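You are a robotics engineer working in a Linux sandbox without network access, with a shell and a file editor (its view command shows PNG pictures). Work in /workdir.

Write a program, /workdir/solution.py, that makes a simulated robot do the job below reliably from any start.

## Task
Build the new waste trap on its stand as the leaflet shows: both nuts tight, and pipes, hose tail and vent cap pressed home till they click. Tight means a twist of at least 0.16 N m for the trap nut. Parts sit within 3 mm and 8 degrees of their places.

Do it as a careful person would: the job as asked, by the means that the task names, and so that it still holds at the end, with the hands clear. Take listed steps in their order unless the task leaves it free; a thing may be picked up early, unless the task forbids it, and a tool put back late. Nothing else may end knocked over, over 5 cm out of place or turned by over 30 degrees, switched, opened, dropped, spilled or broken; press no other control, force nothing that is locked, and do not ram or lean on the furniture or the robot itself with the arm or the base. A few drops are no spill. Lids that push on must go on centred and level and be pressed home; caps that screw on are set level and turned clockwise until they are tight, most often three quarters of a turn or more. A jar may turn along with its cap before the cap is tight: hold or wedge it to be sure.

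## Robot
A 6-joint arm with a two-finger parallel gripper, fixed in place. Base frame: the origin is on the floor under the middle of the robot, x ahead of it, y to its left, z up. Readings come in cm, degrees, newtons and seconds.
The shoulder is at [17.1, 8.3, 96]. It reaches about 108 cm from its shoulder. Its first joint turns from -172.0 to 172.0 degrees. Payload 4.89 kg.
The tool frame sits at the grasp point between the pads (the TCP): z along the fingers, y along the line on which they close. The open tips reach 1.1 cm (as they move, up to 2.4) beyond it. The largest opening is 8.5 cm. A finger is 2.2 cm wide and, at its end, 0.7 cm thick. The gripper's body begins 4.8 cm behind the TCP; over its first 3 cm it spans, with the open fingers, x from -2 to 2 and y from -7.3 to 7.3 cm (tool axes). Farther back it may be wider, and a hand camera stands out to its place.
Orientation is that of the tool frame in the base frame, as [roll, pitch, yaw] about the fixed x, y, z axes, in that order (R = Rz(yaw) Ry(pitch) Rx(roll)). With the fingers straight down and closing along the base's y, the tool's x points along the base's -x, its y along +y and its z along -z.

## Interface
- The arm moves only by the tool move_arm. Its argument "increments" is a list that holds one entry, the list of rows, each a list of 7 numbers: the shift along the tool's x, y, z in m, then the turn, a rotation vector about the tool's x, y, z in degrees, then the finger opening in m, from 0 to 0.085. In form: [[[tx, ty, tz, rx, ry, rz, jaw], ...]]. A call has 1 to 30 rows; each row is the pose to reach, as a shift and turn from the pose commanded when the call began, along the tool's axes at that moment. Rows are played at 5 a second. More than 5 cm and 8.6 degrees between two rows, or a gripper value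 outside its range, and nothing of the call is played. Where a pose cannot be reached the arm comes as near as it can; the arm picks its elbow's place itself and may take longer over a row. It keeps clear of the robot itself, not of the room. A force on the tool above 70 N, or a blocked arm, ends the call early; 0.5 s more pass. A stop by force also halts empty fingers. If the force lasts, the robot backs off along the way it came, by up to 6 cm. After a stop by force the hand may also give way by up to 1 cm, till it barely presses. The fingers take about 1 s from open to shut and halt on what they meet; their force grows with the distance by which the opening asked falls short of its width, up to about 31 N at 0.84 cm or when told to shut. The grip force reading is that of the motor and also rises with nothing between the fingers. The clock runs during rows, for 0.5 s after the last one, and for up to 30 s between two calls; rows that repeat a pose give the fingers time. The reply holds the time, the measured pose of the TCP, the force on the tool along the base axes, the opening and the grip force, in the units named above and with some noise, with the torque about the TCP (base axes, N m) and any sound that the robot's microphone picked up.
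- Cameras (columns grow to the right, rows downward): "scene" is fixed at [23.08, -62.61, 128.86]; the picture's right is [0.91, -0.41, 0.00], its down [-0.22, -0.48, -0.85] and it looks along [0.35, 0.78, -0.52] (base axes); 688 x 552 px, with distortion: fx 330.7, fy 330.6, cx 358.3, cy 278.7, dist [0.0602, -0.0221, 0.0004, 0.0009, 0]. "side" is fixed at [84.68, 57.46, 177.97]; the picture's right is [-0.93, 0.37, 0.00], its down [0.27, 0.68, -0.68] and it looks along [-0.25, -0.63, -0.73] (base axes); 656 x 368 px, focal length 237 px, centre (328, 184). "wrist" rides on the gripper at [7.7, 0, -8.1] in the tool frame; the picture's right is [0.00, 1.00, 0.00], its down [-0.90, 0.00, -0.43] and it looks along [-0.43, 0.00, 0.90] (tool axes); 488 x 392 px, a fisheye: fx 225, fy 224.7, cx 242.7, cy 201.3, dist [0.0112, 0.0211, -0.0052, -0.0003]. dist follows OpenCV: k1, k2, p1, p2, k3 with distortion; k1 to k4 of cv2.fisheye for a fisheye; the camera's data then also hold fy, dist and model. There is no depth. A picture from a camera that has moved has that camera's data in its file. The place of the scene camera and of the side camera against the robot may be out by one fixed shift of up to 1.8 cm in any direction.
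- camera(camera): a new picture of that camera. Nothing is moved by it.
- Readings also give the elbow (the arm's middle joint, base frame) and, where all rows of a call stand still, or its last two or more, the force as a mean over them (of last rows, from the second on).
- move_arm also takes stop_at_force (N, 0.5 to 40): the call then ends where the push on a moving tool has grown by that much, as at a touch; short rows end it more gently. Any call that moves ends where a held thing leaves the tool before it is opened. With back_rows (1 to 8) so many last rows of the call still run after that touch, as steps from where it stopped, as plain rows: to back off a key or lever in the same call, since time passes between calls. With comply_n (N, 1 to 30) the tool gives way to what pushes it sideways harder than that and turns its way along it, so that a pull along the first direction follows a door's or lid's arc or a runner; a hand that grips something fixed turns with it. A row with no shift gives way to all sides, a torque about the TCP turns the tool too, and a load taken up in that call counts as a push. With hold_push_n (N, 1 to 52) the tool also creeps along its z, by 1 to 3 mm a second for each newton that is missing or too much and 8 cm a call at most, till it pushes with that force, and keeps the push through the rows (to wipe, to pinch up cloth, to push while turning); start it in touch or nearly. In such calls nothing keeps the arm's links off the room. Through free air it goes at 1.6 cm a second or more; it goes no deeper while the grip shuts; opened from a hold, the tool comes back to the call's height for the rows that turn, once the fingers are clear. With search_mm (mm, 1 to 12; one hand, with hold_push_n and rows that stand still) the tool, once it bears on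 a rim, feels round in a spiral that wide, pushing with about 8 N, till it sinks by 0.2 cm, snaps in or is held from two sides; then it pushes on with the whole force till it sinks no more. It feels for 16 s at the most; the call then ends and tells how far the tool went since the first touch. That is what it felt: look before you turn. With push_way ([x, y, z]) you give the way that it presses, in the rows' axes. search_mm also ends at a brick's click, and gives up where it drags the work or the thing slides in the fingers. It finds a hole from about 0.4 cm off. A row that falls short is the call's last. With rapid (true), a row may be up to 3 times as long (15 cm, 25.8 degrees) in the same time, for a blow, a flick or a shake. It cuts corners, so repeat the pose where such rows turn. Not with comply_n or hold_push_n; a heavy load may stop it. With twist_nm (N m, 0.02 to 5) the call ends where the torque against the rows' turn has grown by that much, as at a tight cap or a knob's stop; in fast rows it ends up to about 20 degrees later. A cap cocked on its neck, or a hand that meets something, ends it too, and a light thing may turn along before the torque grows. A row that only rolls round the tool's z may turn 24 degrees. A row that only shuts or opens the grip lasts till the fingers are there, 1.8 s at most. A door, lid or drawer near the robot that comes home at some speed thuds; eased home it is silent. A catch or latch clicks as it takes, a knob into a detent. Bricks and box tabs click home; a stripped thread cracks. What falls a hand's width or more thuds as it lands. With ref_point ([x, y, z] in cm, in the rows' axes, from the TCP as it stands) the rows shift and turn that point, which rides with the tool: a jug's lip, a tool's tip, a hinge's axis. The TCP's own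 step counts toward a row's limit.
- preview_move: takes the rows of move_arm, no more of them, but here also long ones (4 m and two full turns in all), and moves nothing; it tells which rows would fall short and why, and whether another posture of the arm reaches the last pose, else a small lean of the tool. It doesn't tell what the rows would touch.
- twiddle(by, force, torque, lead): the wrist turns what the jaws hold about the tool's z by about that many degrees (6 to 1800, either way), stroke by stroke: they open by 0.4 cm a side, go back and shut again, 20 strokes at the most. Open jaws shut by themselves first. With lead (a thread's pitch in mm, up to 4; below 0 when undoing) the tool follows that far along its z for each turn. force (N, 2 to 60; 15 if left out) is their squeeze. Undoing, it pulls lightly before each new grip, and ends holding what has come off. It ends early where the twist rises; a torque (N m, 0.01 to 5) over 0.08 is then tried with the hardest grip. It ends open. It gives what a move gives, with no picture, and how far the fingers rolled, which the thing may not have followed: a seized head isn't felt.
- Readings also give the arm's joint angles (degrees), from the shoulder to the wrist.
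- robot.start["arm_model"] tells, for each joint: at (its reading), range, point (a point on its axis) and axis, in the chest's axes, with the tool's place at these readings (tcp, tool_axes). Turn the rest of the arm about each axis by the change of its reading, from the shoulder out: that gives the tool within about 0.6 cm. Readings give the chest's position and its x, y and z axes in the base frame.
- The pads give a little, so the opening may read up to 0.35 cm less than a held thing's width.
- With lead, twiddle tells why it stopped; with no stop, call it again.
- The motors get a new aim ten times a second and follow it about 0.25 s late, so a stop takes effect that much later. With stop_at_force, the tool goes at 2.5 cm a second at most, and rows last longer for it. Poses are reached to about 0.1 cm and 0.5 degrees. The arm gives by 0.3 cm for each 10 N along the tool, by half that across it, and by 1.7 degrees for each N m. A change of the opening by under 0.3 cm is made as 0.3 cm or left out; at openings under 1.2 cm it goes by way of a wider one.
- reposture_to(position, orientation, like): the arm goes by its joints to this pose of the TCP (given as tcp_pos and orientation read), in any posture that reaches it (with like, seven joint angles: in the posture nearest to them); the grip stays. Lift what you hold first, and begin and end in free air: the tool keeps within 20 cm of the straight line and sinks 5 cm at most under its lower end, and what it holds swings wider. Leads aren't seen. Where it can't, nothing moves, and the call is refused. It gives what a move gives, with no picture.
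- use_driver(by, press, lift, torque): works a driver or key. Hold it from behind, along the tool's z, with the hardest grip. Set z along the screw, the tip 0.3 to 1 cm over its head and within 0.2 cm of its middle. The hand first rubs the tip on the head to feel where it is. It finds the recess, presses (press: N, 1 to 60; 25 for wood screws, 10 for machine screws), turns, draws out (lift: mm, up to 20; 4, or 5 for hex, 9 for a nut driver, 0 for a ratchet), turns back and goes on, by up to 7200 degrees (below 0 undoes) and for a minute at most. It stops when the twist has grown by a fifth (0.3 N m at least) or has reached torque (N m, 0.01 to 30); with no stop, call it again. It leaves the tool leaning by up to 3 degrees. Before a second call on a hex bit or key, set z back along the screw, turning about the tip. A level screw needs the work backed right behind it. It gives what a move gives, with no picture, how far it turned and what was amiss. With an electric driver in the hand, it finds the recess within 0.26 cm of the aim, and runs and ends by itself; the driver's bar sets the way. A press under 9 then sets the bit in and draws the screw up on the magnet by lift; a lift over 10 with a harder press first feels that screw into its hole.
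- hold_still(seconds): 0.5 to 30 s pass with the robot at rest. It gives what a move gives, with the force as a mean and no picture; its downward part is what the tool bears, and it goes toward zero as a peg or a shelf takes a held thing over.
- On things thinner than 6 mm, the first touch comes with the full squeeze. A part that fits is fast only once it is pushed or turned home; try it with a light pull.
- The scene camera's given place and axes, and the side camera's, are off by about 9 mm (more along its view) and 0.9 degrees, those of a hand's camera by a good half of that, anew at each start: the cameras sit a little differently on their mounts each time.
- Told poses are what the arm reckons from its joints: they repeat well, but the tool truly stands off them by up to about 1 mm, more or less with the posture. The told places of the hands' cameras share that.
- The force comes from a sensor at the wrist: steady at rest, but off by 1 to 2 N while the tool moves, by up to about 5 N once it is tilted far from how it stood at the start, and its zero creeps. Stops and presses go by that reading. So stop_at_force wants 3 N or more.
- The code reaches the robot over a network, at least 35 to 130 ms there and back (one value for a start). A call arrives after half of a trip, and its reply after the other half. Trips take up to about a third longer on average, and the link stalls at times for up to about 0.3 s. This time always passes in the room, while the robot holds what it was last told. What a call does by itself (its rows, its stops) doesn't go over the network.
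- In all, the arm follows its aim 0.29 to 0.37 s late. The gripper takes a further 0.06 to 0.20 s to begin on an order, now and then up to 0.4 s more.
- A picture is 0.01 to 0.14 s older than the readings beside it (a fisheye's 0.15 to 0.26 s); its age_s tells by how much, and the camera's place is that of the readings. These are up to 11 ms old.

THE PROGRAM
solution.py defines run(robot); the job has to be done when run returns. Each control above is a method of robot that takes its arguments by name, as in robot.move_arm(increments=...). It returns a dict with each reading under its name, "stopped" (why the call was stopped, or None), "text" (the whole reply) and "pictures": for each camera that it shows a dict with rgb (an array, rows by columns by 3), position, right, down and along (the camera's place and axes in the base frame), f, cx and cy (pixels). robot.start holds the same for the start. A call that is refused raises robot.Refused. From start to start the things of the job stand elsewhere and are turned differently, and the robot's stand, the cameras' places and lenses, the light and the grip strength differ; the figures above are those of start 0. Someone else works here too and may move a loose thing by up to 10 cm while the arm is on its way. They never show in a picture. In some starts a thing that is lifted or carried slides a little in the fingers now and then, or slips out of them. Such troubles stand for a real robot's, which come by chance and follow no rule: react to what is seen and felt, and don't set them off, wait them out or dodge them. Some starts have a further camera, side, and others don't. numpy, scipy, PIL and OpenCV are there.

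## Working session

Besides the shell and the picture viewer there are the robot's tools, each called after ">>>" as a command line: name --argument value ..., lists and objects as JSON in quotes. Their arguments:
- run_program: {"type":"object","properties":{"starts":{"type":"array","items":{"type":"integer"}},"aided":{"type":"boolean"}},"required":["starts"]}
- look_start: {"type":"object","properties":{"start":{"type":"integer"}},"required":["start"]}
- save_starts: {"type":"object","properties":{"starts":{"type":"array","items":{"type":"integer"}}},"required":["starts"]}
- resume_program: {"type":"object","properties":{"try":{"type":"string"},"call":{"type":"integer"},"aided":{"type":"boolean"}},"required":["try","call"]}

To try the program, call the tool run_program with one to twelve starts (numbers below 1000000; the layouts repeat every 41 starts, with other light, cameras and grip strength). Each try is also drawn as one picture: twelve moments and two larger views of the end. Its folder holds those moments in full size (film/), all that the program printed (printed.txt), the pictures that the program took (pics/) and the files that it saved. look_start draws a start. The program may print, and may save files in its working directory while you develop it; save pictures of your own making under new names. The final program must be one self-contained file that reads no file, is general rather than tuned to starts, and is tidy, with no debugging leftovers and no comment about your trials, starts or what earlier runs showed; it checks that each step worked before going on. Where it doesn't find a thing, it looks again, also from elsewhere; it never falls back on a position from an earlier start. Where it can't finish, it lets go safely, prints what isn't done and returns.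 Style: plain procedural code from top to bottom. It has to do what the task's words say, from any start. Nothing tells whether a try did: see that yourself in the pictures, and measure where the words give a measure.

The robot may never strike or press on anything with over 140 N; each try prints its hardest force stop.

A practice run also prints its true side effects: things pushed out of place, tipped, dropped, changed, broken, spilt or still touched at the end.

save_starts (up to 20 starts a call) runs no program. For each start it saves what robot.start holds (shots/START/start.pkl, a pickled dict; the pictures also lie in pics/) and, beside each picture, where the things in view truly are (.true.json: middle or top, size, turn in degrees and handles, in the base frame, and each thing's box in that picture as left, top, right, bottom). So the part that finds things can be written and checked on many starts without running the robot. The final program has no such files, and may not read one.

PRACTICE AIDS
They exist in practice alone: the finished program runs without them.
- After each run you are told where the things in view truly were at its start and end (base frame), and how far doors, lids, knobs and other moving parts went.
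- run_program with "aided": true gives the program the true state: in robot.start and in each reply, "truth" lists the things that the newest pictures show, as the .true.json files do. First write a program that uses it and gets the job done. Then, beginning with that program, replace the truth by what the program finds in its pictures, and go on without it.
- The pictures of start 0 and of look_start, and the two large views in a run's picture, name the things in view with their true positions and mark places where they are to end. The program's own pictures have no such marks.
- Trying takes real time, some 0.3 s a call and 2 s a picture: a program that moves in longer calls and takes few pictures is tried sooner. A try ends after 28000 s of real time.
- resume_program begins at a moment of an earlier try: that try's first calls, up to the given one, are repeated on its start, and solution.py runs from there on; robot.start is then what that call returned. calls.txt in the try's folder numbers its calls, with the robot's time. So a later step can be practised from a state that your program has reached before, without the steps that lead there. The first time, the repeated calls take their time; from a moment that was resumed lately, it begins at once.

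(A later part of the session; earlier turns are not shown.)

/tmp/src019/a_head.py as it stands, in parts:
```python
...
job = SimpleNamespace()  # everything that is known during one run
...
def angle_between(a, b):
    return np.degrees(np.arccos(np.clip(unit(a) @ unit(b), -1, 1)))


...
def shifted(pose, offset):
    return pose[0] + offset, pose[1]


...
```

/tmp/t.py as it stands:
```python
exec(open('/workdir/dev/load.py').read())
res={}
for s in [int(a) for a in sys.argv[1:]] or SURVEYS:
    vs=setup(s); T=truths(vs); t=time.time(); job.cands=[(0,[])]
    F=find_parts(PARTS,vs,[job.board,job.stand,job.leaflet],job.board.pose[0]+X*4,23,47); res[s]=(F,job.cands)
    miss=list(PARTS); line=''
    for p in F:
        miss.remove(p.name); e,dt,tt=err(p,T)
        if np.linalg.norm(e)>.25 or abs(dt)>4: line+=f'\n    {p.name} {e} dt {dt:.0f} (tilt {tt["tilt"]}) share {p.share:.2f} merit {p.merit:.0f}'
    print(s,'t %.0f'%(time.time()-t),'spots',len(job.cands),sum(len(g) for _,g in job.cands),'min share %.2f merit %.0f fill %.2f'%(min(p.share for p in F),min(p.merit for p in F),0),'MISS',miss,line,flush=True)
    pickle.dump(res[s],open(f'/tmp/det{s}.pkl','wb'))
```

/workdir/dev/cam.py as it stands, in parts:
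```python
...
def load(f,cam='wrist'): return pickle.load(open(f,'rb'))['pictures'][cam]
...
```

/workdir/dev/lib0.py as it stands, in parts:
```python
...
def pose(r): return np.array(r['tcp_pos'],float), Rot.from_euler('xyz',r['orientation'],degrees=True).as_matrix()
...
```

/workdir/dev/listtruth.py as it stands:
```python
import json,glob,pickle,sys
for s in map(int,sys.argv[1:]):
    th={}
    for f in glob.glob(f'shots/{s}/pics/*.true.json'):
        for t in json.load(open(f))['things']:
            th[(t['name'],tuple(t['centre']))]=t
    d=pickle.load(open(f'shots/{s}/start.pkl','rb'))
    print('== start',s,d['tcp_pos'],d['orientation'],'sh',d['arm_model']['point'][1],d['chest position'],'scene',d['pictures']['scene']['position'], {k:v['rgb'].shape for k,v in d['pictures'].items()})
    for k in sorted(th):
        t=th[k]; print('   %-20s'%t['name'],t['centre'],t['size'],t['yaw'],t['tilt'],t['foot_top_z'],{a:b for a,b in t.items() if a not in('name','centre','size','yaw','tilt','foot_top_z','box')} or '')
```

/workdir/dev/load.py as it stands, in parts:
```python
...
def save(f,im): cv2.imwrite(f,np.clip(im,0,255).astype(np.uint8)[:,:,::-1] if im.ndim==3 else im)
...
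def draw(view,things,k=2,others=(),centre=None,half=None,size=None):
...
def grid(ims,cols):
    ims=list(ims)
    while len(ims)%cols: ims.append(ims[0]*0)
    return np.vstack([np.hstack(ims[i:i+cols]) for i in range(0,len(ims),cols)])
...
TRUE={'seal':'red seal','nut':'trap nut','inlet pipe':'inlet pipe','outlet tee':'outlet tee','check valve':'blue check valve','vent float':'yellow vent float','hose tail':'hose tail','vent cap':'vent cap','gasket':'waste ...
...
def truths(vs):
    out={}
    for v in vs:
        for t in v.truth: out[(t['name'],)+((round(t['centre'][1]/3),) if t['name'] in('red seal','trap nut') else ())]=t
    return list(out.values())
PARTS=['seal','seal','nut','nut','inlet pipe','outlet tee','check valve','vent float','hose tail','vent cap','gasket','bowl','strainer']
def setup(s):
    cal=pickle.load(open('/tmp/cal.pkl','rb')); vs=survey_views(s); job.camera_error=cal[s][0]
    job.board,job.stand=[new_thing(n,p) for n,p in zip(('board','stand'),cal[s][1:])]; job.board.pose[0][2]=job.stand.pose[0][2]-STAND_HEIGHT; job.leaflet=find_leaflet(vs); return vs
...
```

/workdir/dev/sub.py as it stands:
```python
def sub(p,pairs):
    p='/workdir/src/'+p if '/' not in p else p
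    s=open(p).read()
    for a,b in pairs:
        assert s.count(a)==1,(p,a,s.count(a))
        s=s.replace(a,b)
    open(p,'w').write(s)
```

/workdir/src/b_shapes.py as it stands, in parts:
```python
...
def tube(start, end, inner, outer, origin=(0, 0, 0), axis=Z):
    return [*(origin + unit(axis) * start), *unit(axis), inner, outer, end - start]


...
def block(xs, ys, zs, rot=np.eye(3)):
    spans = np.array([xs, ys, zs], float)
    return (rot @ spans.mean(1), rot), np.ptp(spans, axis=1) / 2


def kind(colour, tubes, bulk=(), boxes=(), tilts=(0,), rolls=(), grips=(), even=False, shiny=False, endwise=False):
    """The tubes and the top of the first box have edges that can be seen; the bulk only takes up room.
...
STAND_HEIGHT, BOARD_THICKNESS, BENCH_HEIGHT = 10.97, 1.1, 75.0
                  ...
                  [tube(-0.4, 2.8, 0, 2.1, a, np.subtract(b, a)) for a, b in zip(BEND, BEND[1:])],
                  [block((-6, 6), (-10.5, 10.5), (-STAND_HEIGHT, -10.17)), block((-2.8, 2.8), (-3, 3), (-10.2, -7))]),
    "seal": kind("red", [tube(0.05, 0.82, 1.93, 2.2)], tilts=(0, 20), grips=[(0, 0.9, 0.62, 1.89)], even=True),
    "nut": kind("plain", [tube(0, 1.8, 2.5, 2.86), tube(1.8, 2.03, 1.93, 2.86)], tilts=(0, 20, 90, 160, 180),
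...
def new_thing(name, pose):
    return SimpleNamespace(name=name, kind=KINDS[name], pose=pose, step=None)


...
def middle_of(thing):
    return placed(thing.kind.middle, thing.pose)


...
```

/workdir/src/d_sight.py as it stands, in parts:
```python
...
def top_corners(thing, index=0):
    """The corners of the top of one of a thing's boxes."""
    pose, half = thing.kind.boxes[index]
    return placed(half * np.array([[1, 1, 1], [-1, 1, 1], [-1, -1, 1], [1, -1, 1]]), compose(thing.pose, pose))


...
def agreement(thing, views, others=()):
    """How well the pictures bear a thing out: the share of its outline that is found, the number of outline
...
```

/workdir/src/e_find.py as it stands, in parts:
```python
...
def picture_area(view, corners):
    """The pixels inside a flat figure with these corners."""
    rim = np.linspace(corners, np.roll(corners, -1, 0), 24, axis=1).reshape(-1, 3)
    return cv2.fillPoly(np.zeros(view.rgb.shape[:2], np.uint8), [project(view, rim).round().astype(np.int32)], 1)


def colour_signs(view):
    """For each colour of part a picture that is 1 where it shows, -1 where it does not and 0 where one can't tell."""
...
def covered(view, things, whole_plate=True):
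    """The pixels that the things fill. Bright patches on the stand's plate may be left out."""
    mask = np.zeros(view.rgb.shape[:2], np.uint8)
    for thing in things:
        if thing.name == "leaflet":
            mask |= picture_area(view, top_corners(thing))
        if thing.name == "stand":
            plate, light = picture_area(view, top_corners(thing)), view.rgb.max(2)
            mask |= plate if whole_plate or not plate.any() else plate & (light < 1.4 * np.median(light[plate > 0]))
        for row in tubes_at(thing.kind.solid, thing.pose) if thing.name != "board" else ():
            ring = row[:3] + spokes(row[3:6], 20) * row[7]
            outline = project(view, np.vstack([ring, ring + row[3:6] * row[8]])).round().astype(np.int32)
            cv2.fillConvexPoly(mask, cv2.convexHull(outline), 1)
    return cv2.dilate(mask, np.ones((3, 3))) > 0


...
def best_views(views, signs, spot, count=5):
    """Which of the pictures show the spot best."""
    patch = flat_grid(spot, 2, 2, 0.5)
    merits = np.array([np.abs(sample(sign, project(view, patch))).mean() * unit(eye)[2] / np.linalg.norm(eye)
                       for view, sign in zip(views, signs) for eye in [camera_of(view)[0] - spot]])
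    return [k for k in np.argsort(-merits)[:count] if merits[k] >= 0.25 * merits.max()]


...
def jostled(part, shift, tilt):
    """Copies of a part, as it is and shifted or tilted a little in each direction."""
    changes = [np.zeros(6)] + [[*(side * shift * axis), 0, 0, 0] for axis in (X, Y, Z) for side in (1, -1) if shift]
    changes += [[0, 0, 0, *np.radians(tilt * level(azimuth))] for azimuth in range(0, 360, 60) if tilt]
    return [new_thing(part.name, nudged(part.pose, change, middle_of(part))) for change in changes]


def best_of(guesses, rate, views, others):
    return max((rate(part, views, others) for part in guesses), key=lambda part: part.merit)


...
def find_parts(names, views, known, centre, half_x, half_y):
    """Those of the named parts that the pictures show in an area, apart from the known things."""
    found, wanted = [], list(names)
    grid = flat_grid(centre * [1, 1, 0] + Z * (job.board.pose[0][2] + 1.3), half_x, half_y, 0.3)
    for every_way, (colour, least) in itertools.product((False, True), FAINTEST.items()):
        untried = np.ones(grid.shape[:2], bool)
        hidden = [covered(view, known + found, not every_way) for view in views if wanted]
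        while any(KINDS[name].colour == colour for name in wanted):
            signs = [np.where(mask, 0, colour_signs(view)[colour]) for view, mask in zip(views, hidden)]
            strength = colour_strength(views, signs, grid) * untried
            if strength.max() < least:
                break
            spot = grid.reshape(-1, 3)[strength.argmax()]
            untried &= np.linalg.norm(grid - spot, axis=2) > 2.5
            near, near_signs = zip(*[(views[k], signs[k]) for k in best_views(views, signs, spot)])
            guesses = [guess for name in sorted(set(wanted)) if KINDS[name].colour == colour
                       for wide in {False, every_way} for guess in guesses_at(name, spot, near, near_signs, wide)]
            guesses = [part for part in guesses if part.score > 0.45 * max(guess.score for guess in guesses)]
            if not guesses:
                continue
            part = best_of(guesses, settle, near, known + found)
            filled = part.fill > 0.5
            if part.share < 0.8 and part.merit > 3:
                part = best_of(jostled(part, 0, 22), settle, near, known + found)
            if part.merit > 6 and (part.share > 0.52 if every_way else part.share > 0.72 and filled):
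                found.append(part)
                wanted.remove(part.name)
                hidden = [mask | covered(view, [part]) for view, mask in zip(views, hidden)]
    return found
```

```bash
cd /workdir; diff /tmp/src019/e_find.py src/e_find.py; diff /tmp/src019/d_sight.py src/d_sight.py; diff /tmp/src019/h_look.py src/h_look.py; cat > /tmp/t5.py <<'EOF'
exec(open('/workdir/dev/load.py').read())
_settle=settle
def settle(part,views,others):
    t0=angle_between(part.pose[1][:,2],Z)
    p=_settle(part,views,others)
    if p.name==sys.argv[2]: print(p.name,'t0 %.0f'%t0,middle_of(p),'tilt %.1f'%angle_between(p.pose[1][:,2],Z),'sh %.2f n %d m %.1f'%(p.share,p.seen,p.merit),'fill',getattr(p,'fill',None))
    return p
s=int(sys.argv[1]); vs=setup(s); T=truths(vs)
print([ (t['centre'],t['tilt']) for t in T if t['name']==TRUE[sys.argv[2]]])
F=find_parts(PARTS,vs,[job.board,job.stand,job.leaflet],job.board.pose[0]+X*4,23,47)
print([p.name for p in F])
EOF
export OMP_NUM_THREADS=1; python3 /tmp/t5.py 12 strainer > /tmp/o1 2>&1 & python3 /tmp/t5.py 28 seal > /tmp/o2 2>&1; wait; head -70 /tmp/o1; head -50 /tmp/o2
```

```text
174c174
<         rivals = [other.pose[1] for other in kept if stands_flat(other) == stands_flat(part)]
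---
>         rivals = [other.pose[1] for other in kept if rests_flat(other) == rests_flat(part)]
180,181c180,190
< def stands_flat(part):
<     return abs(part.pose[1][2, 2]) > 0.99995
---
> def rests_flat(part):
>     """Whether a part stands bolt upright or, having no branch, lies level."""
>     return abs(part.pose[1][2, 2]) > 0.99995 or (abs(part.pose[1][2, 2]) < 0.002 and not part.kind.rolls)
> 
> 
> def laid_flat(part):
>     """A copy of a part that stands or lies flat on what is under it."""
>     axis = part.pose[1][:, 2]
>     pose = nudged(part.pose, [0, 0, 0, *np.radians(swing(axis, axis * (Z if abs(axis[2]) > 0.7 else X + Y)))], middle_of(part))
>     points = placed(part.kind.points, pose)
>     return new_thing(part.name, shifted(pose, Z * (floor_under(middle_of(part)[None])[0] - points[:, 2].min())))
190c199
< def match(part, views, others, leeway=(0.3, 0.3, 0.3, 8, 8, 8), span=0.5):
---
> def match(part, views, others, leeway=(0.3, 0.3, 0.3, 8, 8, 8), span=0.5, frame=None):
192c201
<     fit([([part], leeway)], views, reaches_for(part, views, span), others)
---
>     fit([([part], leeway)], views, reaches_for(part, views, span), others, frame=frame)
199,200c208,209
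<     """Fits and rates a part that has to be at rest. One that stands flat stays so."""
<     match(part, views, others, (0.6, 0.6, 1e-4, 1e-3, 1e-3, 12) if stands_flat(part) else (0.6, 0.6, 0.6, 12, 12, 12), 0.9)
---
>     """Fits and rates a part that has to be at rest. One that rests flat stays so."""
>     match(part, views, others, (0.6, 0.6, 1e-4, 1e-3, 1e-3, 12) if rests_flat(part) else (0.6, 0.6, 0.6, 12, 12, 12), 0.9)
205c214
<     part.merit *= (1.3 if stands_flat(part) else 1) * (1 if steady else 0.7) * np.clip(2 - abs(gaps.min()) / 0.35, 0, 1)
---
>     part.merit *= (1.3 if rests_flat(part) else 1) * (1 if steady else 0.7) * np.clip(2 - abs(gaps.min()) / 0.35, 0, 1)
217a227,234
> 
> 
> def resettle(part, views, others):
>     """The pose near the known one in which a part most likely rests."""
>     best = settle(new_thing(part.name, part.pose), views, others)
>     if best.share < 0.75:
>         best = best_of(jostled(best, 0, 20), settle, views, others)
>     return best if rests_flat(best) else max(best, settle(laid_flat(best), views, others), key=lambda guess: guess.merit)
72c72
<             ring = spokes(axis, int(radius * 16) + 4)
---
>             ring = spokes(axis, int(radius * 14) + 10)
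143c143
< def fit(bodies, views, reaches, others=(), with_camera=False):
---
> def fit(bodies, views, reaches, others=(), with_camera=False, frame=None):
145c145,146
<     leeway of its pose (three times cm, three times degrees). The camera's place on the hand may be fitted too."""
---
>     leeway of its pose (three times cm, three times degrees) about its middle, or about the origin and axes of
>     the frame. The camera's place on the hand may be fitted too."""
147,149c148,150
<     firmness = 1 / (np.concatenate([leeway for _, leeway in bodies] + [[1, 1, 1, 1, 1, 1]])
<                     * np.tile([1, 1, 1, np.pi / 180, np.pi / 180, np.pi / 180], len(bodies) + 1)) ** 2
<     total = np.zeros(len(firmness))
---
>     leeways = np.array([leeway for _, leeway in bodies] + [[1] * 6]) * np.repeat([1, np.pi / 180], 3)
>     axes = np.kron(np.eye(2 * len(leeways)), frame[1] if frame else np.eye(3))
>     firmness, total = axes / leeways.ravel() ** 2 @ axes.T, np.zeros(leeways.size)
151c152,153
<         blocks, pivots = [], [np.mean([middle_of(thing) for thing in things], 0) for things, _ in bodies]
---
>         blocks = []
>         pivots = [frame[0] if frame else np.mean([middle_of(thing) for thing in things], 0) for things, _ in bodies]
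164c166
<             change = np.linalg.solve(weighted @ rates + np.diag(firmness), weighted @ found - firmness * total)
---
>             change = np.linalg.solve(weighted @ rates + firmness, weighted @ found - firmness @ total)
106,108c106
<             better = settle(new_thing(part.name, part.pose), views, others)
<             if better.share < 0.75:
<                 better = best_of(jostled(better, 0, 20), settle, views, others)
---
>             better = resettle(part, views, others)
[([62.3, 15.5, 76.8], 26)]
strainer t0 20 [89.14 20.02 77.71] tilt 20.8 sh 0.39 n 289 m -12.1 fill 0.92527115
strainer t0 20 [89.13 21.04 77.46] tilt 34.2 sh 0.34 n 323 m -9.9 fill 0.938028
strainer t0 128 [89.62 20.96 76.27] tilt 129.5 sh 0.35 n 311 m -8.7 fill 0.95002604
strainer t0 128 [89.67 20.42 77.  ] tilt 131.1 sh 0.30 n 281 m -17.4 fill 0.91606027
strainer t0 90 [88.44 21.37 77.54] tilt 90.0 sh 0.35 n 408 m -23.0 fill 0.945337
strainer t0 0 [89.37 20.43 76.79] tilt 0.0 sh 0.24 n 282 m -39.5 fill 0.90266585
strainer t0 90 [88.68 19.77 77.54] tilt 90.0 sh 0.26 n 414 m -37.4 fill 0.9552489
strainer t0 90 [89.21 20.81 77.54] tilt 90.0 sh 0.28 n 459 m -39.1 fill 0.97029907
strainer t0 20 [ 84.54 -18.74  80.88] tilt 12.7 sh 0.42 n 271 m -7.4 fill 0.9707761
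strainer t0 20 [ 84.65 -18.31  80.93] tilt 11.3 sh 0.35 n 272 m -7.1 fill 0.971913
strainer t0 20 [ 85.2  -18.45  81.05] tilt 22.1 sh 0.37 n 280 m -10.4 fill 0.97454816
strainer t0 0 [ 84.88 -18.41  80.19] tilt 0.0 sh 0.39 n 271 m -15.9 fill 0.9702649
strainer t0 128 [ 85.23 -18.57  80.44] tilt 126.0 sh 0.41 n 282 m -8.9 fill 0.98768723
strainer t0 90 [ 85.09 -18.96  80.94] tilt 90.0 sh 0.30 n 407 m -27.9 fill 0.98995143
strainer t0 90 [ 83.69 -20.42  80.94] tilt 90.0 sh 0.31 n 396 m -20.5 fill 0.98213345
strainer t0 90 [ 84.86 -17.45  80.94] tilt 90.0 sh 0.28 n 400 m -24.9 fill 0.9698202
strainer t0 20 [73.84 -1.49 77.54] tilt 39.0 sh 0.34 n 375 m -6.5 fill 0.64702547
strainer t0 20 [73.81 -2.45 77.57] tilt 35.0 sh 0.31 n 344 m -12.5 fill 0.62954414
strainer t0 0 [73.7  -2.75 76.79] tilt 0.0 sh 0.27 n 298 m -25.9 fill 0.6412776
strainer t0 128 [74.05 -2.96 76.65] tilt 128.6 sh 0.34 n 424 m -15.4 fill 0.68767816
strainer t0 90 [74.13 -1.15 77.54] tilt 90.0 sh 0.34 n 440 m -15.2 fill 0.6884907
strainer t0 128 [73.92 -0.57 77.16] tilt 124.9 sh 0.30 n 380 m -11.2 fill 0.6438848
strainer t0 90 [73.91 -2.79 77.54] tilt 90.0 sh 0.34 n 416 m -18.8 fill 0.6591024
strainer t0 90 [73.36 -1.33 77.54] tilt 90.0 sh 0.26 n 384 m -24.2 fill 0.6285824
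strainer t0 128 [ 76.39 -25.85  76.45] tilt 117.0 sh 0.20 n 416 m -0.1 fill 0.6380604
strainer t0 20 [ 75.23 -24.77  77.56] tilt 18.2 sh 0.24 n 312 m -21.6 fill 0.605337
strainer t0 128 [ 75.59 -24.51  76.71] tilt 115.2 sh 0.33 n 378 m -9.0 fill 0.63821405
strainer t0 0 [ 76.12 -26.4   76.79] tilt 0.0 sh 0.20 n 296 m -42.5 fill 0.6249094
strainer t0 128 [ 75.85 -24.52  76.9 ] tilt 128.8 sh 0.26 n 448 m -31.7 fill 0.67709
strainer t0 90 [ 74.87 -25.8   77.54] tilt 90.0 sh 0.18 n 434 m -49.5 fill 0.65938044
strainer t0 90 [ 76.87 -26.09  77.54] tilt 90.0 sh 0.20 n 420 m -42.8 fill 0.64599746
strainer t0 90 [ 77.17 -25.45  77.54] tilt 90.0 sh 0.25 n 465 m -39.7 fill 0.6631623
strainer t0 90 [62.51 16.3  76.44] tilt 90.0 sh 0.47 n 481 m 0.0 fill 0.7810238
strainer t0 90 [61.94 15.26 76.44] tilt 90.0 sh 0.44 n 350 m -0.0 fill 0.72913224
strainer t0 128 [63.07 15.46 75.34] tilt 127.5 sh 0.45 n 510 m 0.0 fill 0.7032935
strainer t0 20 [62.24 16.14 77.12] tilt 22.1 sh 0.48 n 307 m 2.2 fill 0.7214324
strainer t0 20 [62.21 15.09 77.89] tilt 30.9 sh 0.37 n 315 m -1.1 fill 0.69149166
strainer t0 128 [62.5  14.86 75.43] tilt 125.0 sh 0.51 n 388 m 0.0 fill 0.7367442
strainer t0 90 [62.61 16.63 76.44] tilt 90.0 sh 0.37 n 365 m -0.2 fill 0.7188427
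strainer t0 90 [63.29 15.89 76.44] tilt 90.0 sh 0.40 n 366 m -0.5 fill 0.66580784
strainer t0 20 [ 65.63 -11.59  77.77] tilt 18.1 sh 0.45 n 297 m -5.3 fill 0.7389372
strainer t0 20 [ 65.16 -11.29  77.25] tilt 27.7 sh 0.40 n 347 m -4.3 fill 0.7142819
strainer t0 20 [ 64.87 -11.87  77.59] tilt 25.7 sh 0.42 n 332 m -8.3 fill 0.7231038
strainer t0 0 [ 65.56 -11.86  76.79] tilt 0.0 sh 0.44 n 297 m -13.9 fill 0.7198471
strainer t0 128 [ 65.02 -11.79  76.61] tilt 140.7 sh 0.42 n 311 m -5.0 fill 0.69350535
strainer t0 90 [ 66.87 -12.17  77.54] tilt 90.0 sh 0.30 n 381 m -23.0 fill 0.64825076
strainer t0 90 [ 65.97 -12.29  77.54] tilt 90.0 sh 0.42 n 383 m -16.6 fill 0.6402406
strainer t0 90 [ 65.04 -11.64  77.54] tilt 90.0 sh 0.32 n 395 m -18.0 fill 0.6490302
strainer t0 20 [74.95 15.97 77.34] tilt 12.3 sh 0.41 n 301 m -6.4 fill 0.82777166
strainer t0 20 [74.37 16.72 77.99] tilt 11.1 sh 0.37 n 308 m -0.0 fill 0.8206068
strainer t0 20 [74.78 16.71 77.95] tilt 11.3 sh 0.41 n 283 m -0.3 fill 0.8195376
strainer t0 0 [73.94 16.82 76.79] tilt 0.0 sh 0.42 n 302 m -13.1 fill 0.8143745
strainer t0 128 [74.15 16.24 76.56] tilt 134.9 sh 0.45 n 411 m -7.0 fill 0.7933762
strainer t0 90 [74.76 16.8  77.54] tilt 90.0 sh 0.29 n 447 m -27.2 fill 0.74614465
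strainer t0 90 [74.07 15.44 77.54] tilt 90.0 sh 0.26 n 430 m -34.2 fill 0.7281906
strainer t0 90 [74.8  16.85 77.54] tilt 90.0 sh 0.27 n 432 m -35.7 fill 0.72676116
strainer t0 90 [108.6  -18.36  76.44] tilt 90.0 sh 0.26 n 169 m -0.0 fill 0.9745029
strainer t0 90 [108.04 -19.25  76.44] tilt 90.0 sh 0.29 n 129 m -0.0 fill 0.9591774
strainer t0 90 [108.08 -18.36  76.44] tilt 90.0 sh 0.30 n 121 m -0.0 fill 0.955452
strainer t0 128 [107.63 -17.76  76.14] tilt 124.0 sh 0.20 n 122 m -0.0 fill 0.9305038
strainer t0 20 [107.81 -18.13  76.86] tilt 24.1 sh 0.27 n 113 m -0.0 fill 0.92660683
strainer t0 90 [107.98 -17.83  76.44] tilt 90.0 sh 0.24 n 137 m -0.0 fill 0.9692481
strainer t0 128 [107.69 -17.83  75.34] tilt 123.5 sh 0.26 n 127 m -0.0 fill 0.92714965
strainer t0 128 [108.26 -18.74  75.42] tilt 117.2 sh 0.22 n 143 m -0.0 fill 0.9162607
strainer t0 20 [67.84 24.43 77.21] tilt 11.7 sh 0.69 n 314 m -1.7 fill 0.6935298
strainer t0 20 [68.24 24.28 77.16] tilt 16.3 sh 0.72 n 293 m 0.8 fill 0.6672423
strainer t0 0 [67.97 24.51 76.79] tilt 0.0 sh 0.57 n 312 m -6.5 fill 0.68767315
strainer t0 20 [68.13 24.5  77.08] tilt 3.7 sh 0.81 n 311 m 4.0 fill 0.6663193
strainer t0 128 [67.55 24.33 76.68] tilt 124.0 sh 0.36 n 334 m -7.7 fill 0.62376744
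[([73.1, 15.6, 76.5], 0), ([73.1, 6.4, 76.5], 0)]
seal t0 0 [73.13 15.61 76.33] tilt 0.0 sh 0.55 n 429 m 28.3 fill 0.8981188
seal t0 20 [73.02 15.56 76.08] tilt 9.9 sh 0.60 n 364 m 13.7 fill 0.6151492
seal t0 20 [73.14 15.67 76.16] tilt 15.3 sh 0.62 n 345 m 9.4 fill 0.48414508
seal t0 0 [73.13 15.57 76.33] tilt 0.0 sh 0.57 n 430 m 31.7 fill None
seal t0 22 [73.11 15.6  76.36] tilt 10.9 sh 0.65 n 377 m 13.2 fill None
seal t0 22 [73.03 15.62 76.37] tilt 16.8 sh 0.68 n 364 m 10.2 fill None
seal t0 22 [72.98 15.52 76.23] tilt 14.3 sh 0.70 n 349 m 9.5 fill None
seal t0 22 [73.11 15.51 76.42] tilt 8.8 sh 0.70 n 371 m 17.6 fill None
seal t0 22 [73.15 15.55 76.41] tilt 9.9 sh 0.71 n 366 m 15.3 fill None
seal t0 22 [73.13 15.56 76.4 ] tilt 13.5 sh 0.70 n 368 m 13.6 fill None
seal t0 0 [72.96  6.49 76.33] tilt 0.0 sh 0.64 n 426 m 27.8 fill 0.93458074
seal t0 20 [73.05  6.35 75.84] tilt 9.6 sh 0.66 n 339 m 17.2 fill 0.6245898
seal t0 20 [73.15  6.47 76.15] tilt 16.6 sh 0.64 n 340 m 10.4 fill 0.55486673
seal t0 0 [72.95  6.5  76.33] tilt 0.0 sh 0.63 n 426 m 22.1 fill None
seal t0 22 [73.1   6.45 76.29] tilt 19.2 sh 0.64 n 348 m 9.6 fill None
seal t0 22 [73.01  6.41 76.36] tilt 17.8 sh 0.71 n 360 m 12.3 fill None
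seal t0 22 [72.93  6.37 76.25] tilt 14.5 sh 0.72 n 349 m 10.4 fill None
seal t0 22 [73.12  6.32 76.39] tilt 11.0 sh 0.72 n 369 m 14.8 fill None
seal t0 22 [73.1   6.35 76.44] tilt 13.7 sh 0.71 n 375 m 15.4 fill None
seal t0 22 [73.03  6.54 76.28] tilt 16.5 sh 0.64 n 336 m 9.4 fill None
seal t0 0 [73.13 15.57 76.33] tilt 0.0 sh 0.57 n 430 m 32.1 fill 0.9666468
seal t0 20 [73.06 15.59 75.89] tilt 10.8 sh 0.63 n 337 m 14.5 fill 0.6297902
seal t0 20 [73.15 15.55 76.36] tilt 9.6 sh 0.73 n 358 m 16.2 fill 0.51835066
seal t0 0 [73.13 15.57 76.33] tilt 0.0 sh 0.57 n 430 m 31.1 fill None
seal t0 22 [73.12 15.61 76.36] tilt 10.5 sh 0.65 n 374 m 13.5 fill None
seal t0 22 [73.03 15.62 76.36] tilt 16.4 sh 0.68 n 365 m 10.2 fill None
seal t0 22 [72.99 15.51 76.27] tilt 14.8 sh 0.71 n 348 m 9.0 fill None
seal t0 22 [73.1  15.51 76.44] tilt 8.9 sh 0.68 n 372 m 17.0 fill None
seal t0 22 [73.15 15.55 76.38] tilt 9.8 sh 0.71 n 368 m 14.5 fill None
seal t0 22 [73.13 15.56 76.4 ] tilt 13.4 sh 0.71 n 368 m 13.9 fill None
seal t0 0 [73.13 15.57 76.33] tilt 0.0 sh 0.57 n 430 m 31.4 fill 0.9124985
seal t0 20 [73.07 15.58 75.84] tilt 10.9 sh 0.67 n 322 m 15.6 fill 0.5813901
seal t0 20 [73.16 15.46 76.19] tilt 15.0 sh 0.72 n 333 m 11.4 fill 0.48378715
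seal t0 0 [73.13 15.56 76.33] tilt 0.0 sh 0.57 n 430 m 32.0 fill None
seal t0 22 [73.12 15.61 76.33] tilt 10.0 sh 0.67 n 373 m 14.4 fill None
seal t0 22 [73.03 15.62 76.37] tilt 16.5 sh 0.68 n 368 m 9.8 fill None
seal t0 22 [72.99 15.52 76.25] tilt 14.4 sh 0.70 n 350 m 9.5 fill None
seal t0 22 [73.1  15.51 76.44] tilt 9.0 sh 0.68 n 373 m 16.6 fill None
seal t0 22 [73.15 15.55 76.4 ] tilt 10.0 sh 0.71 n 365 m 14.7 fill None
seal t0 22 [73.12 15.56 76.41] tilt 13.5 sh 0.70 n 368 m 14.3 fill None
seal t0 0 [72.98  6.48 76.33] tilt 0.0 sh 0.64 n 426 m 33.2 fill 0.92626965
seal t0 20 [73.05  6.37 75.86] tilt 10.0 sh 0.66 n 338 m 16.5 fill 0.5878159
seal t0 20 [73.12  6.49 76.12] tilt 14.4 sh 0.65 n 342 m 11.5 fill 0.5144497
seal t0 0 [72.95  6.5  76.33] tilt 0.0 sh 0.63 n 426 m 24.0 fill None
seal t0 22 [73.09  6.45 76.27] tilt 19.3 sh 0.64 n 348 m 9.6 fill None
seal t0 22 [73.02  6.41 76.37] tilt 17.9 sh 0.71 n 359 m 12.3 fill None
seal t0 22 [72.94  6.37 76.25] tilt 15.1 sh 0.73 n 346 m 10.7 fill None
seal t0 22 [73.12  6.33 76.39] tilt 11.4 sh 0.73 n 368 m 15.2 fill None
seal t0 22 [73.1   6.35 76.44] tilt 13.7 sh 0.70 n 375 m 15.4 fill None
```

```bash
cd /workdir; cat > /tmp/t6.py <<'EOF'
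exec(open('/workdir/dev/load.py').read())
vs=setup(28)
p=new_thing('seal',(np.array([73.13,15.57,76.33-.435]),np.eye(3)))
signs=[colour_signs(v)['red'] for v in vs]
near=[vs[k] for k in best_views(vs,signs,middle_of(p))]
for v in near: print(agreement(p,[v],[job.board,job.stand]))
for dz in (0,.05,.1,.15,.2):
    q=new_thing('seal',shifted(p.pose,Z*dz)); settle(q,near,[job.board,job.stand]); print(dz,middle_of(q),q.share,q.merit)
ims=[draw(v,[p],others=[job.board,job.stand],centre=middle_of(p),half=4,size=300) for v in near]
ims+=[draw(v,[],centre=middle_of(p),half=4,size=300) for v in near]
save('/tmp/a.png',grid(ims,len(near))); print(job.board.pose[0],job.camera_error[0])
EOF
python3 /tmp/t6.py
```

```text
(np.float64(0.838334162889968), np.int64(93), np.float64(41.56194886903756))
(np.float64(0.43511283018045205), np.int64(84), np.float64(16.92886327525357))
(np.float64(0.4661827866863822), np.int64(86), np.float64(16.194631119112763))
(np.float64(0.5141632205277322), np.int64(83), np.float64(21.79316146195334))
(np.float64(0.5854446068529928), np.int64(84), np.float64(26.517009740209488))
0 [73.13 15.57 76.33] 0.5796040762541321 32.73303404191382
0.05 [73.1  15.57 76.38] 0.6493710135068775 40.34525662809503
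0.1 [73.08 15.56 76.43] 0.7124125381579444 44.837599300055274
0.15 [73.07 15.55 76.48] 0.7580603966584352 44.572712911137735
0.2 [73.07 15.54 76.53] 0.7548627846022071 36.4179880139148
[82.54 10.97 74.94] [0.58 0.28 0.06]
```

View /tmp/a.png

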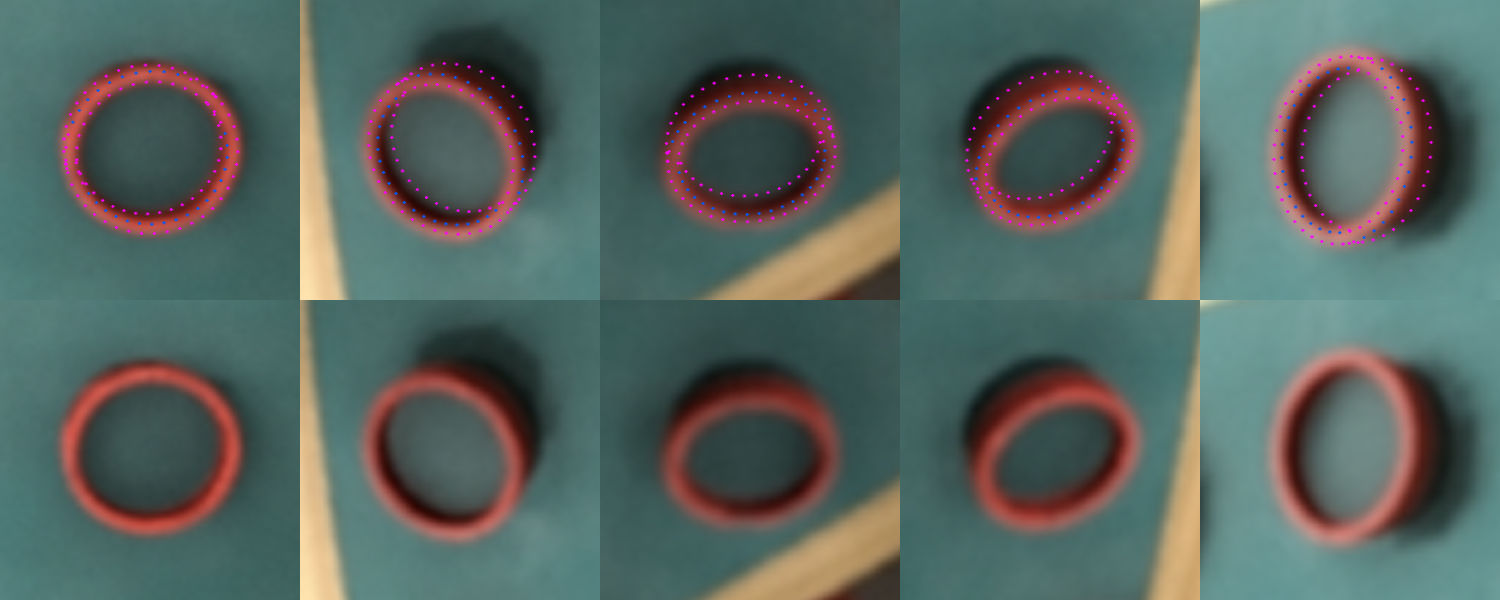

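```bash
cd /workdir; cat > /tmp/e.py <<'EOF'
exec(open('/workdir/dev/sub.py').read())
sub('b_shapes.py',[('''    "seal": kind("red", [tube(0.05, 0.82, 1.93, 2.2)], tilts=(0, 20), grips=[(0, 0.9, 0.62, 1.89)], even=True),''',
'''    "seal": kind("red", [tube(0.05, 0.82, 1.93, 2.2)], [tube(0, 0.87, 2.04, 2.09)], tilts=(0, 20),
                 grips=[(0, 0.9, 0.62, 1.89)], even=True),''')])
sub('e_find.py',[('''            if part.share < 0.8 and part.merit > 3:
                part = best_of(jostled(part, 0, 22), settle, near, known + found)
''','''            if part.share < 0.8 and part.merit > 3 * (not every_way):
                part = best_of(jostled(part, 0.6 * every_way, 22), settle, near, known + found)
''')])
EOF
cat dev/sub.py; python3 /tmp/e.py; time sh /tmp/r.sh /tmp/t.py
```

```text
def sub(p,pairs):
    p='/workdir/src/'+p if '/' not in p else p
    s=open(p).read()
    for a,b in pairs:
        assert s.count(a)==1,(p,a,s.count(a))
        s=s.replace(a,b)
    open(p,'w').write(s)
1 t 21 spots 1 0 min share 0.66 merit 19 fill 0.00 MISS [] 
    outlet tee [ 0.11 -0.21  0.08] dt -0 (tilt 90) share 0.83 merit 48
2 t 9 spots 1 0 min share 0.79 merit 21 fill 0.00 MISS [] 
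4 t 10 spots 1 0 min share 0.76 merit 22 fill 0.00 MISS [] 
7 t 14 spots 1 0 min share 0.70 merit 17 fill 0.00 MISS [] 
12 t 15 spots 1 0 min share 0.58 merit 18 fill 0.00 MISS [] 
    strainer [-0.15 -0.01 -0.02] dt -12 (tilt 26) share 0.58 merit 18
13 t 9 spots 1 0 min share 0.81 merit 22 fill 0.00 MISS [] 
24 t 9 spots 1 0 min share 0.76 merit 18 fill 0.00 MISS [] 
26 t 20 spots 1 0 min share 0.75 merit 21 fill 0.00 MISS [] 
28 t 19 spots 1 0 min share 0.66 merit 19 fill 0.00 MISS [] 
    hose tail [-0.   -0.   -0.33] dt 1 (tilt 113) share 0.72 merit 19
31 t 18 spots 1 0 min share 0.65 merit 12 fill 0.00 MISS [] 
    hose tail [-13.09  37.55   0.41] dt -13 (tilt 90) share 0.65 merit 12
37 t 10 spots 1 0 min share 0.76 merit 21 fill 0.00 MISS [] 
40 t 28 spots 1 0 min share 0.66 merit 14 fill 0.00 MISS [] 
    vent float [-0.16 -0.02  0.12] dt -7 (tilt 90) share 0.74 merit 14
real	1m46.804s
user	3m4.660s
sys	0m0.544s
```

```bash
cd /workdir; python3 dev/listtruth.py 31; cat > /tmp/t6.py <<'EOF'
exec(open('/workdir/dev/load.py').read())
vs=setup(31); T=truths(vs)
F=pickle.load(open('/tmp/det31.pkl','rb'))[0]
p=[f for f in F if f.name=='hose tail'][0]; print(middle_of(p))
t=[t for t in T if t['name']=='hose tail'][0]
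ims=[]
for c in (middle_of(p),np.array(t['centre'])):
    signs=[colour_signs(v)['plain'] for v in vs]
    near=[vs[k] for k in best_views(vs,signs,c)]
    near=(near*5)[:5]
    ims+=[draw(v,[p],others=[job.board,job.stand],centre=c,half=6,size=300) for v in near]
save('/tmp/a.png',grid(ims,5))
EOF
python3 /tmp/t6.py; python3 /tmp/t5.py 31 "hose tail" | awk '$NF!="" {print}' | sort -k13 -n -r | head -5;  python3 /tmp/t5.py 31 "hose tail" | grep -E "\[ ?(8[0-9]|7[5-9])\.[0-9]* +-[23]" | head -20
```

```text
== start 31 [55.89, -15.88, 103.68] [180.0, 0.0, 180.0] sh [13.42, 11.64, 0.0] [-0.01, 0.01, 96.0] scene [ 40.05  63.09 144.06] {'scene': (552, 688, 3), 'wrist': (392, 488, 3), 'side': (368, 656, 3)}
   basket strainer      [61.3, 18.3, 77.0] [5.1, 5.1, 3.8] 144.0 0 [75.1, 78.9] 
   blue check valve     [51.4, -16.7, 76.4] [1.2, 1.2, 2.7] 134.0 0 [75.1, 77.8] 
   hose tail            [76.8, -28.4, 76.5] [2.9, 2.9, 5.0] 3.0 90 [75.1, 78.0] 
   inlet pipe           [77.3, 28.3, 76.5] [9.9, 5.2, 8.6] -83.0 78 [72.3, 80.7] 
   outlet tee           [50.6, -27.9, 77.1] [7.3, 4.2, 10.6] 171.0 88 [74.6, 79.7] 
   red seal             [53.1, -3.6, 76.5] [4.4, 4.4, 0.9] -90.0 0 [76.1, 77.0] 
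   red seal             [53.1, 5.6, 76.5] [4.4, 4.4, 0.9] -90.0 0 [76.1, 77.0] 
   teal work board      [62.6, 1.0, 76.2] [84.0, 29.6, 4.5] -90.0 0 [74.0, 78.5] 
   trap bend stand      [68.1, 1.0, 80.6] [21.0, 12.0, 11.0] -90.0 0 [75.1, 86.1] 
   trap nut             [53.5, 33.6, 76.1] [5.7, 5.7, 2.1] -134.0 0 [75.1, 77.2] 
   trap nut             [60.7, -28.8, 76.1] [5.7, 5.7, 2.1] -126.0 0 [75.1, 77.2] 
   vent cap             [73.9, -34.9, 76.6] [3.5, 3.5, 3.1] 165.0 0 [75.1, 78.2] 
   waste bowl           [68.6, 34.5, 77.4] [8.0, 8.0, 4.6] -90.0 0 [75.1, 79.7] 
   waste gasket         [53.1, 24.5, 76.5] [5.2, 5.2, 0.8] -90.0 0 [76.1, 76.9] 
   waste trap leaflet   [92.4, -1.6, 87.3] [42.0, 19.3, 26.5] -81.0 0 [74.0, 100.5] 
   yellow vent float    [52.3, -36.6, 76.3] [2.0, 2.0, 2.4] -140.0 0 [75.1, 77.5] 
[63.71  9.15 76.79]
hose tail t0 90 [61.21 18.35 76.43] tilt 90.0 sh 0.48 n 430 m 3.4 fill 0.93656415
hose tail t0 90 [61.31 18.46 76.43] tilt 90.0 sh 0.52 n 411 m 6.4 fill 0.9299903
hose tail t0 90 [61.34 18.33 76.43] tilt 90.0 sh 0.50 n 405 m 3.4 fill 0.9180324
hose tail t0 90 [61.47 18.5  76.43] tilt 90.0 sh 0.46 n 399 m 4.1 fill 0.9520653
hose tail t0 115 [61.1  18.55 76.36] tilt 115.3 sh 0.45 n 389 m -0.6 fill 0.913058
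hose tail t0 90 [ 76.8  -28.36  76.43] tilt 90.0 sh 0.69 n 271 m 36.0 fill 0.8808174
hose tail t0 65 [ 76.82 -28.31  76.72] tilt 74.2 sh 0.56 n 325 m 6.9 fill 0.6867504
hose tail t0 115 [ 77.08 -28.39  76.28] tilt 98.5 sh 0.70 n 256 m 14.3 fill 0.7306731
hose tail t0 90 [ 76.23 -28.48  76.43] tilt 90.0 sh 0.41 n 270 m -15.0 fill 0.64361876
hose tail t0 0 [ 75.69 -28.37  77.5 ] tilt 0.0 sh 0.47 n 246 m -5.8 fill 0.6945123
hose tail t0 115 [ 76.64 -28.28  76.72] tilt 119.0 sh 0.47 n 340 m -4.0 fill 0.5719436
hose tail t0 65 [ 76.09 -28.43  76.43] tilt 68.3 sh 0.44 n 254 m -4.0 fill 0.6172757
hose tail t0 90 [ 76.13 -28.54  76.43] tilt 90.0 sh 0.39 n 272 m -17.1 fill 0.5468165
hose tail t0 90 [ 76.79 -28.36  76.43] tilt 90.0 sh 0.69 n 271 m 35.7 fill None
hose tail t0 90 [ 76.82 -28.36  76.39] tilt 90.3 sh 0.71 n 270 m 28.9 fill None
hose tail t0 109 [ 77.   -28.38  76.32] tilt 97.4 sh 0.70 n 256 m 13.6 fill None
hose tail t0 109 [ 77.02 -28.38  76.28] tilt 98.1 sh 0.69 n 256 m 13.2 fill None
hose tail t0 90 [ 76.82 -28.36  76.39] tilt 90.4 sh 0.71 n 270 m 28.4 fill None
hose tail t0 71 [ 76.9  -28.31  76.55] tilt 79.8 sh 0.59 n 289 m 8.5 fill None
hose tail t0 71 [ 76.85 -28.3   76.66] tilt 75.8 sh 0.58 n 300 m 8.8 fill None
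hose tail t0 90 [ 76.78 -28.36  76.43] tilt 90.0 sh 0.65 n 347 m 33.2 fill 0.82976526
hose tail t0 65 [ 77.01 -28.39  76.17] tilt 69.4 sh 0.48 n 420 m -0.0 fill 0.7284044
hose tail t0 115 [ 77.16 -28.69  75.8 ] tilt 113.1 sh 0.49 n 305 m -0.8 fill 0.72876984
hose tail t0 65 [ 76.32 -28.42  76.29] tilt 68.8 sh 0.48 n 322 m -1.6 fill 0.67874074
hose tail t0 90 [ 76.51 -28.41  76.43] tilt 90.0 sh 0.50 n 330 m -1.9 fill 0.5879362
```

View /tmp/a.png

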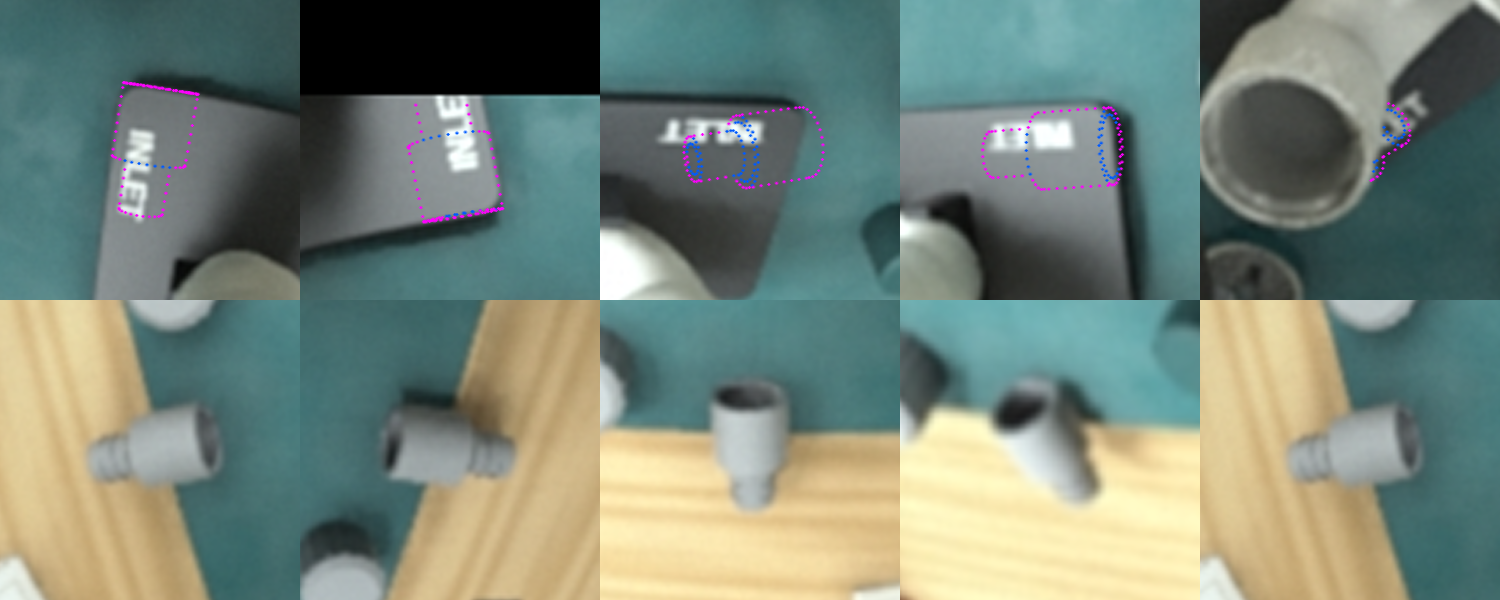

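```bash
cd /workdir; cat > /tmp/e.py <<'EOF'
exec(open('/workdir/dev/sub.py').read())
sub('b_shapes.py',[('''                  [block((-6, 6), (-10.5, 10.5), (-STAND_HEIGHT, -10.17)), block((-2.8, 2.8), (-3, 3), (-10.2, -7))]),''',
'''                  [block((-6, 6), (-10.5, 10.5), (-STAND_HEIGHT, -10.17)), block((-2.8, 2.8), (-3, 3), (-10.2, -7)),
                   block((-6, -4.2), (-10.5, 10.5), (-STAND_HEIGHT, -10.17))]),''')])
sub('e_find.py',[('''    """The pixels that the things fill. Bright patches on the stand's plate may be left out."""''',
'''    """The pixels that the things fill. Bright patches on the stand's plate, but for its labels, may be left out."""'''),
('''            mask |= plate if whole_plate or not plate.any() else plate & (light < 1.4 * np.median(light[plate > 0]))
''','''            mask |= plate if whole_plate or not plate.any() else plate & (light < 1.4 * np.median(light[plate > 0]))
            mask |= picture_area(view, top_corners(thing, 2))
'''),
('''(part.share > 0.52 if every_way else part.share > 0.72 and filled)''','''(part.share > 0.52 if every_way else part.share + part.merit / 250 > 0.77 and filled)''')])
EOF
python3 /tmp/e.py; time sh /tmp/r.sh /tmp/t.py
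```

```text
1 t 10 spots 1 0 min share 0.66 merit 19 fill 0.00 MISS [] 
    outlet tee [ 0.11 -0.21  0.08] dt -0 (tilt 90) share 0.83 merit 48
2 t 9 spots 1 0 min share 0.79 merit 21 fill 0.00 MISS [] 
4 t 11 spots 1 0 min share 0.76 merit 22 fill 0.00 MISS [] 
7 t 15 spots 1 0 min share 0.70 merit 17 fill 0.00 MISS [] 
12 t 16 spots 1 0 min share 0.58 merit 18 fill 0.00 MISS [] 
    strainer [-0.15 -0.01 -0.02] dt -12 (tilt 26) share 0.58 merit 18
13 t 8 spots 1 0 min share 0.81 merit 22 fill 0.00 MISS [] 
24 t 10 spots 1 0 min share 0.76 merit 18 fill 0.00 MISS [] 
26 t 21 spots 1 0 min share 0.75 merit 21 fill 0.00 MISS [] 
28 t 11 spots 1 0 min share 0.63 merit 19 fill 0.00 MISS [] 
    hose tail [-0.   -0.   -0.33] dt 1 (tilt 113) share 0.72 merit 19
31 t 12 spots 1 0 min share 0.64 merit 15 fill 0.00 MISS [] 
37 t 10 spots 1 0 min share 0.76 merit 21 fill 0.00 MISS [] 
40 t 16 spots 1 0 min share 0.66 merit 14 fill 0.00 MISS [] 
    vent float [-0.16 -0.02  0.12] dt -7 (tilt 90) share 0.74 merit 14
real	1m22.184s
user	2m30.146s
sys	0m0.420s
```

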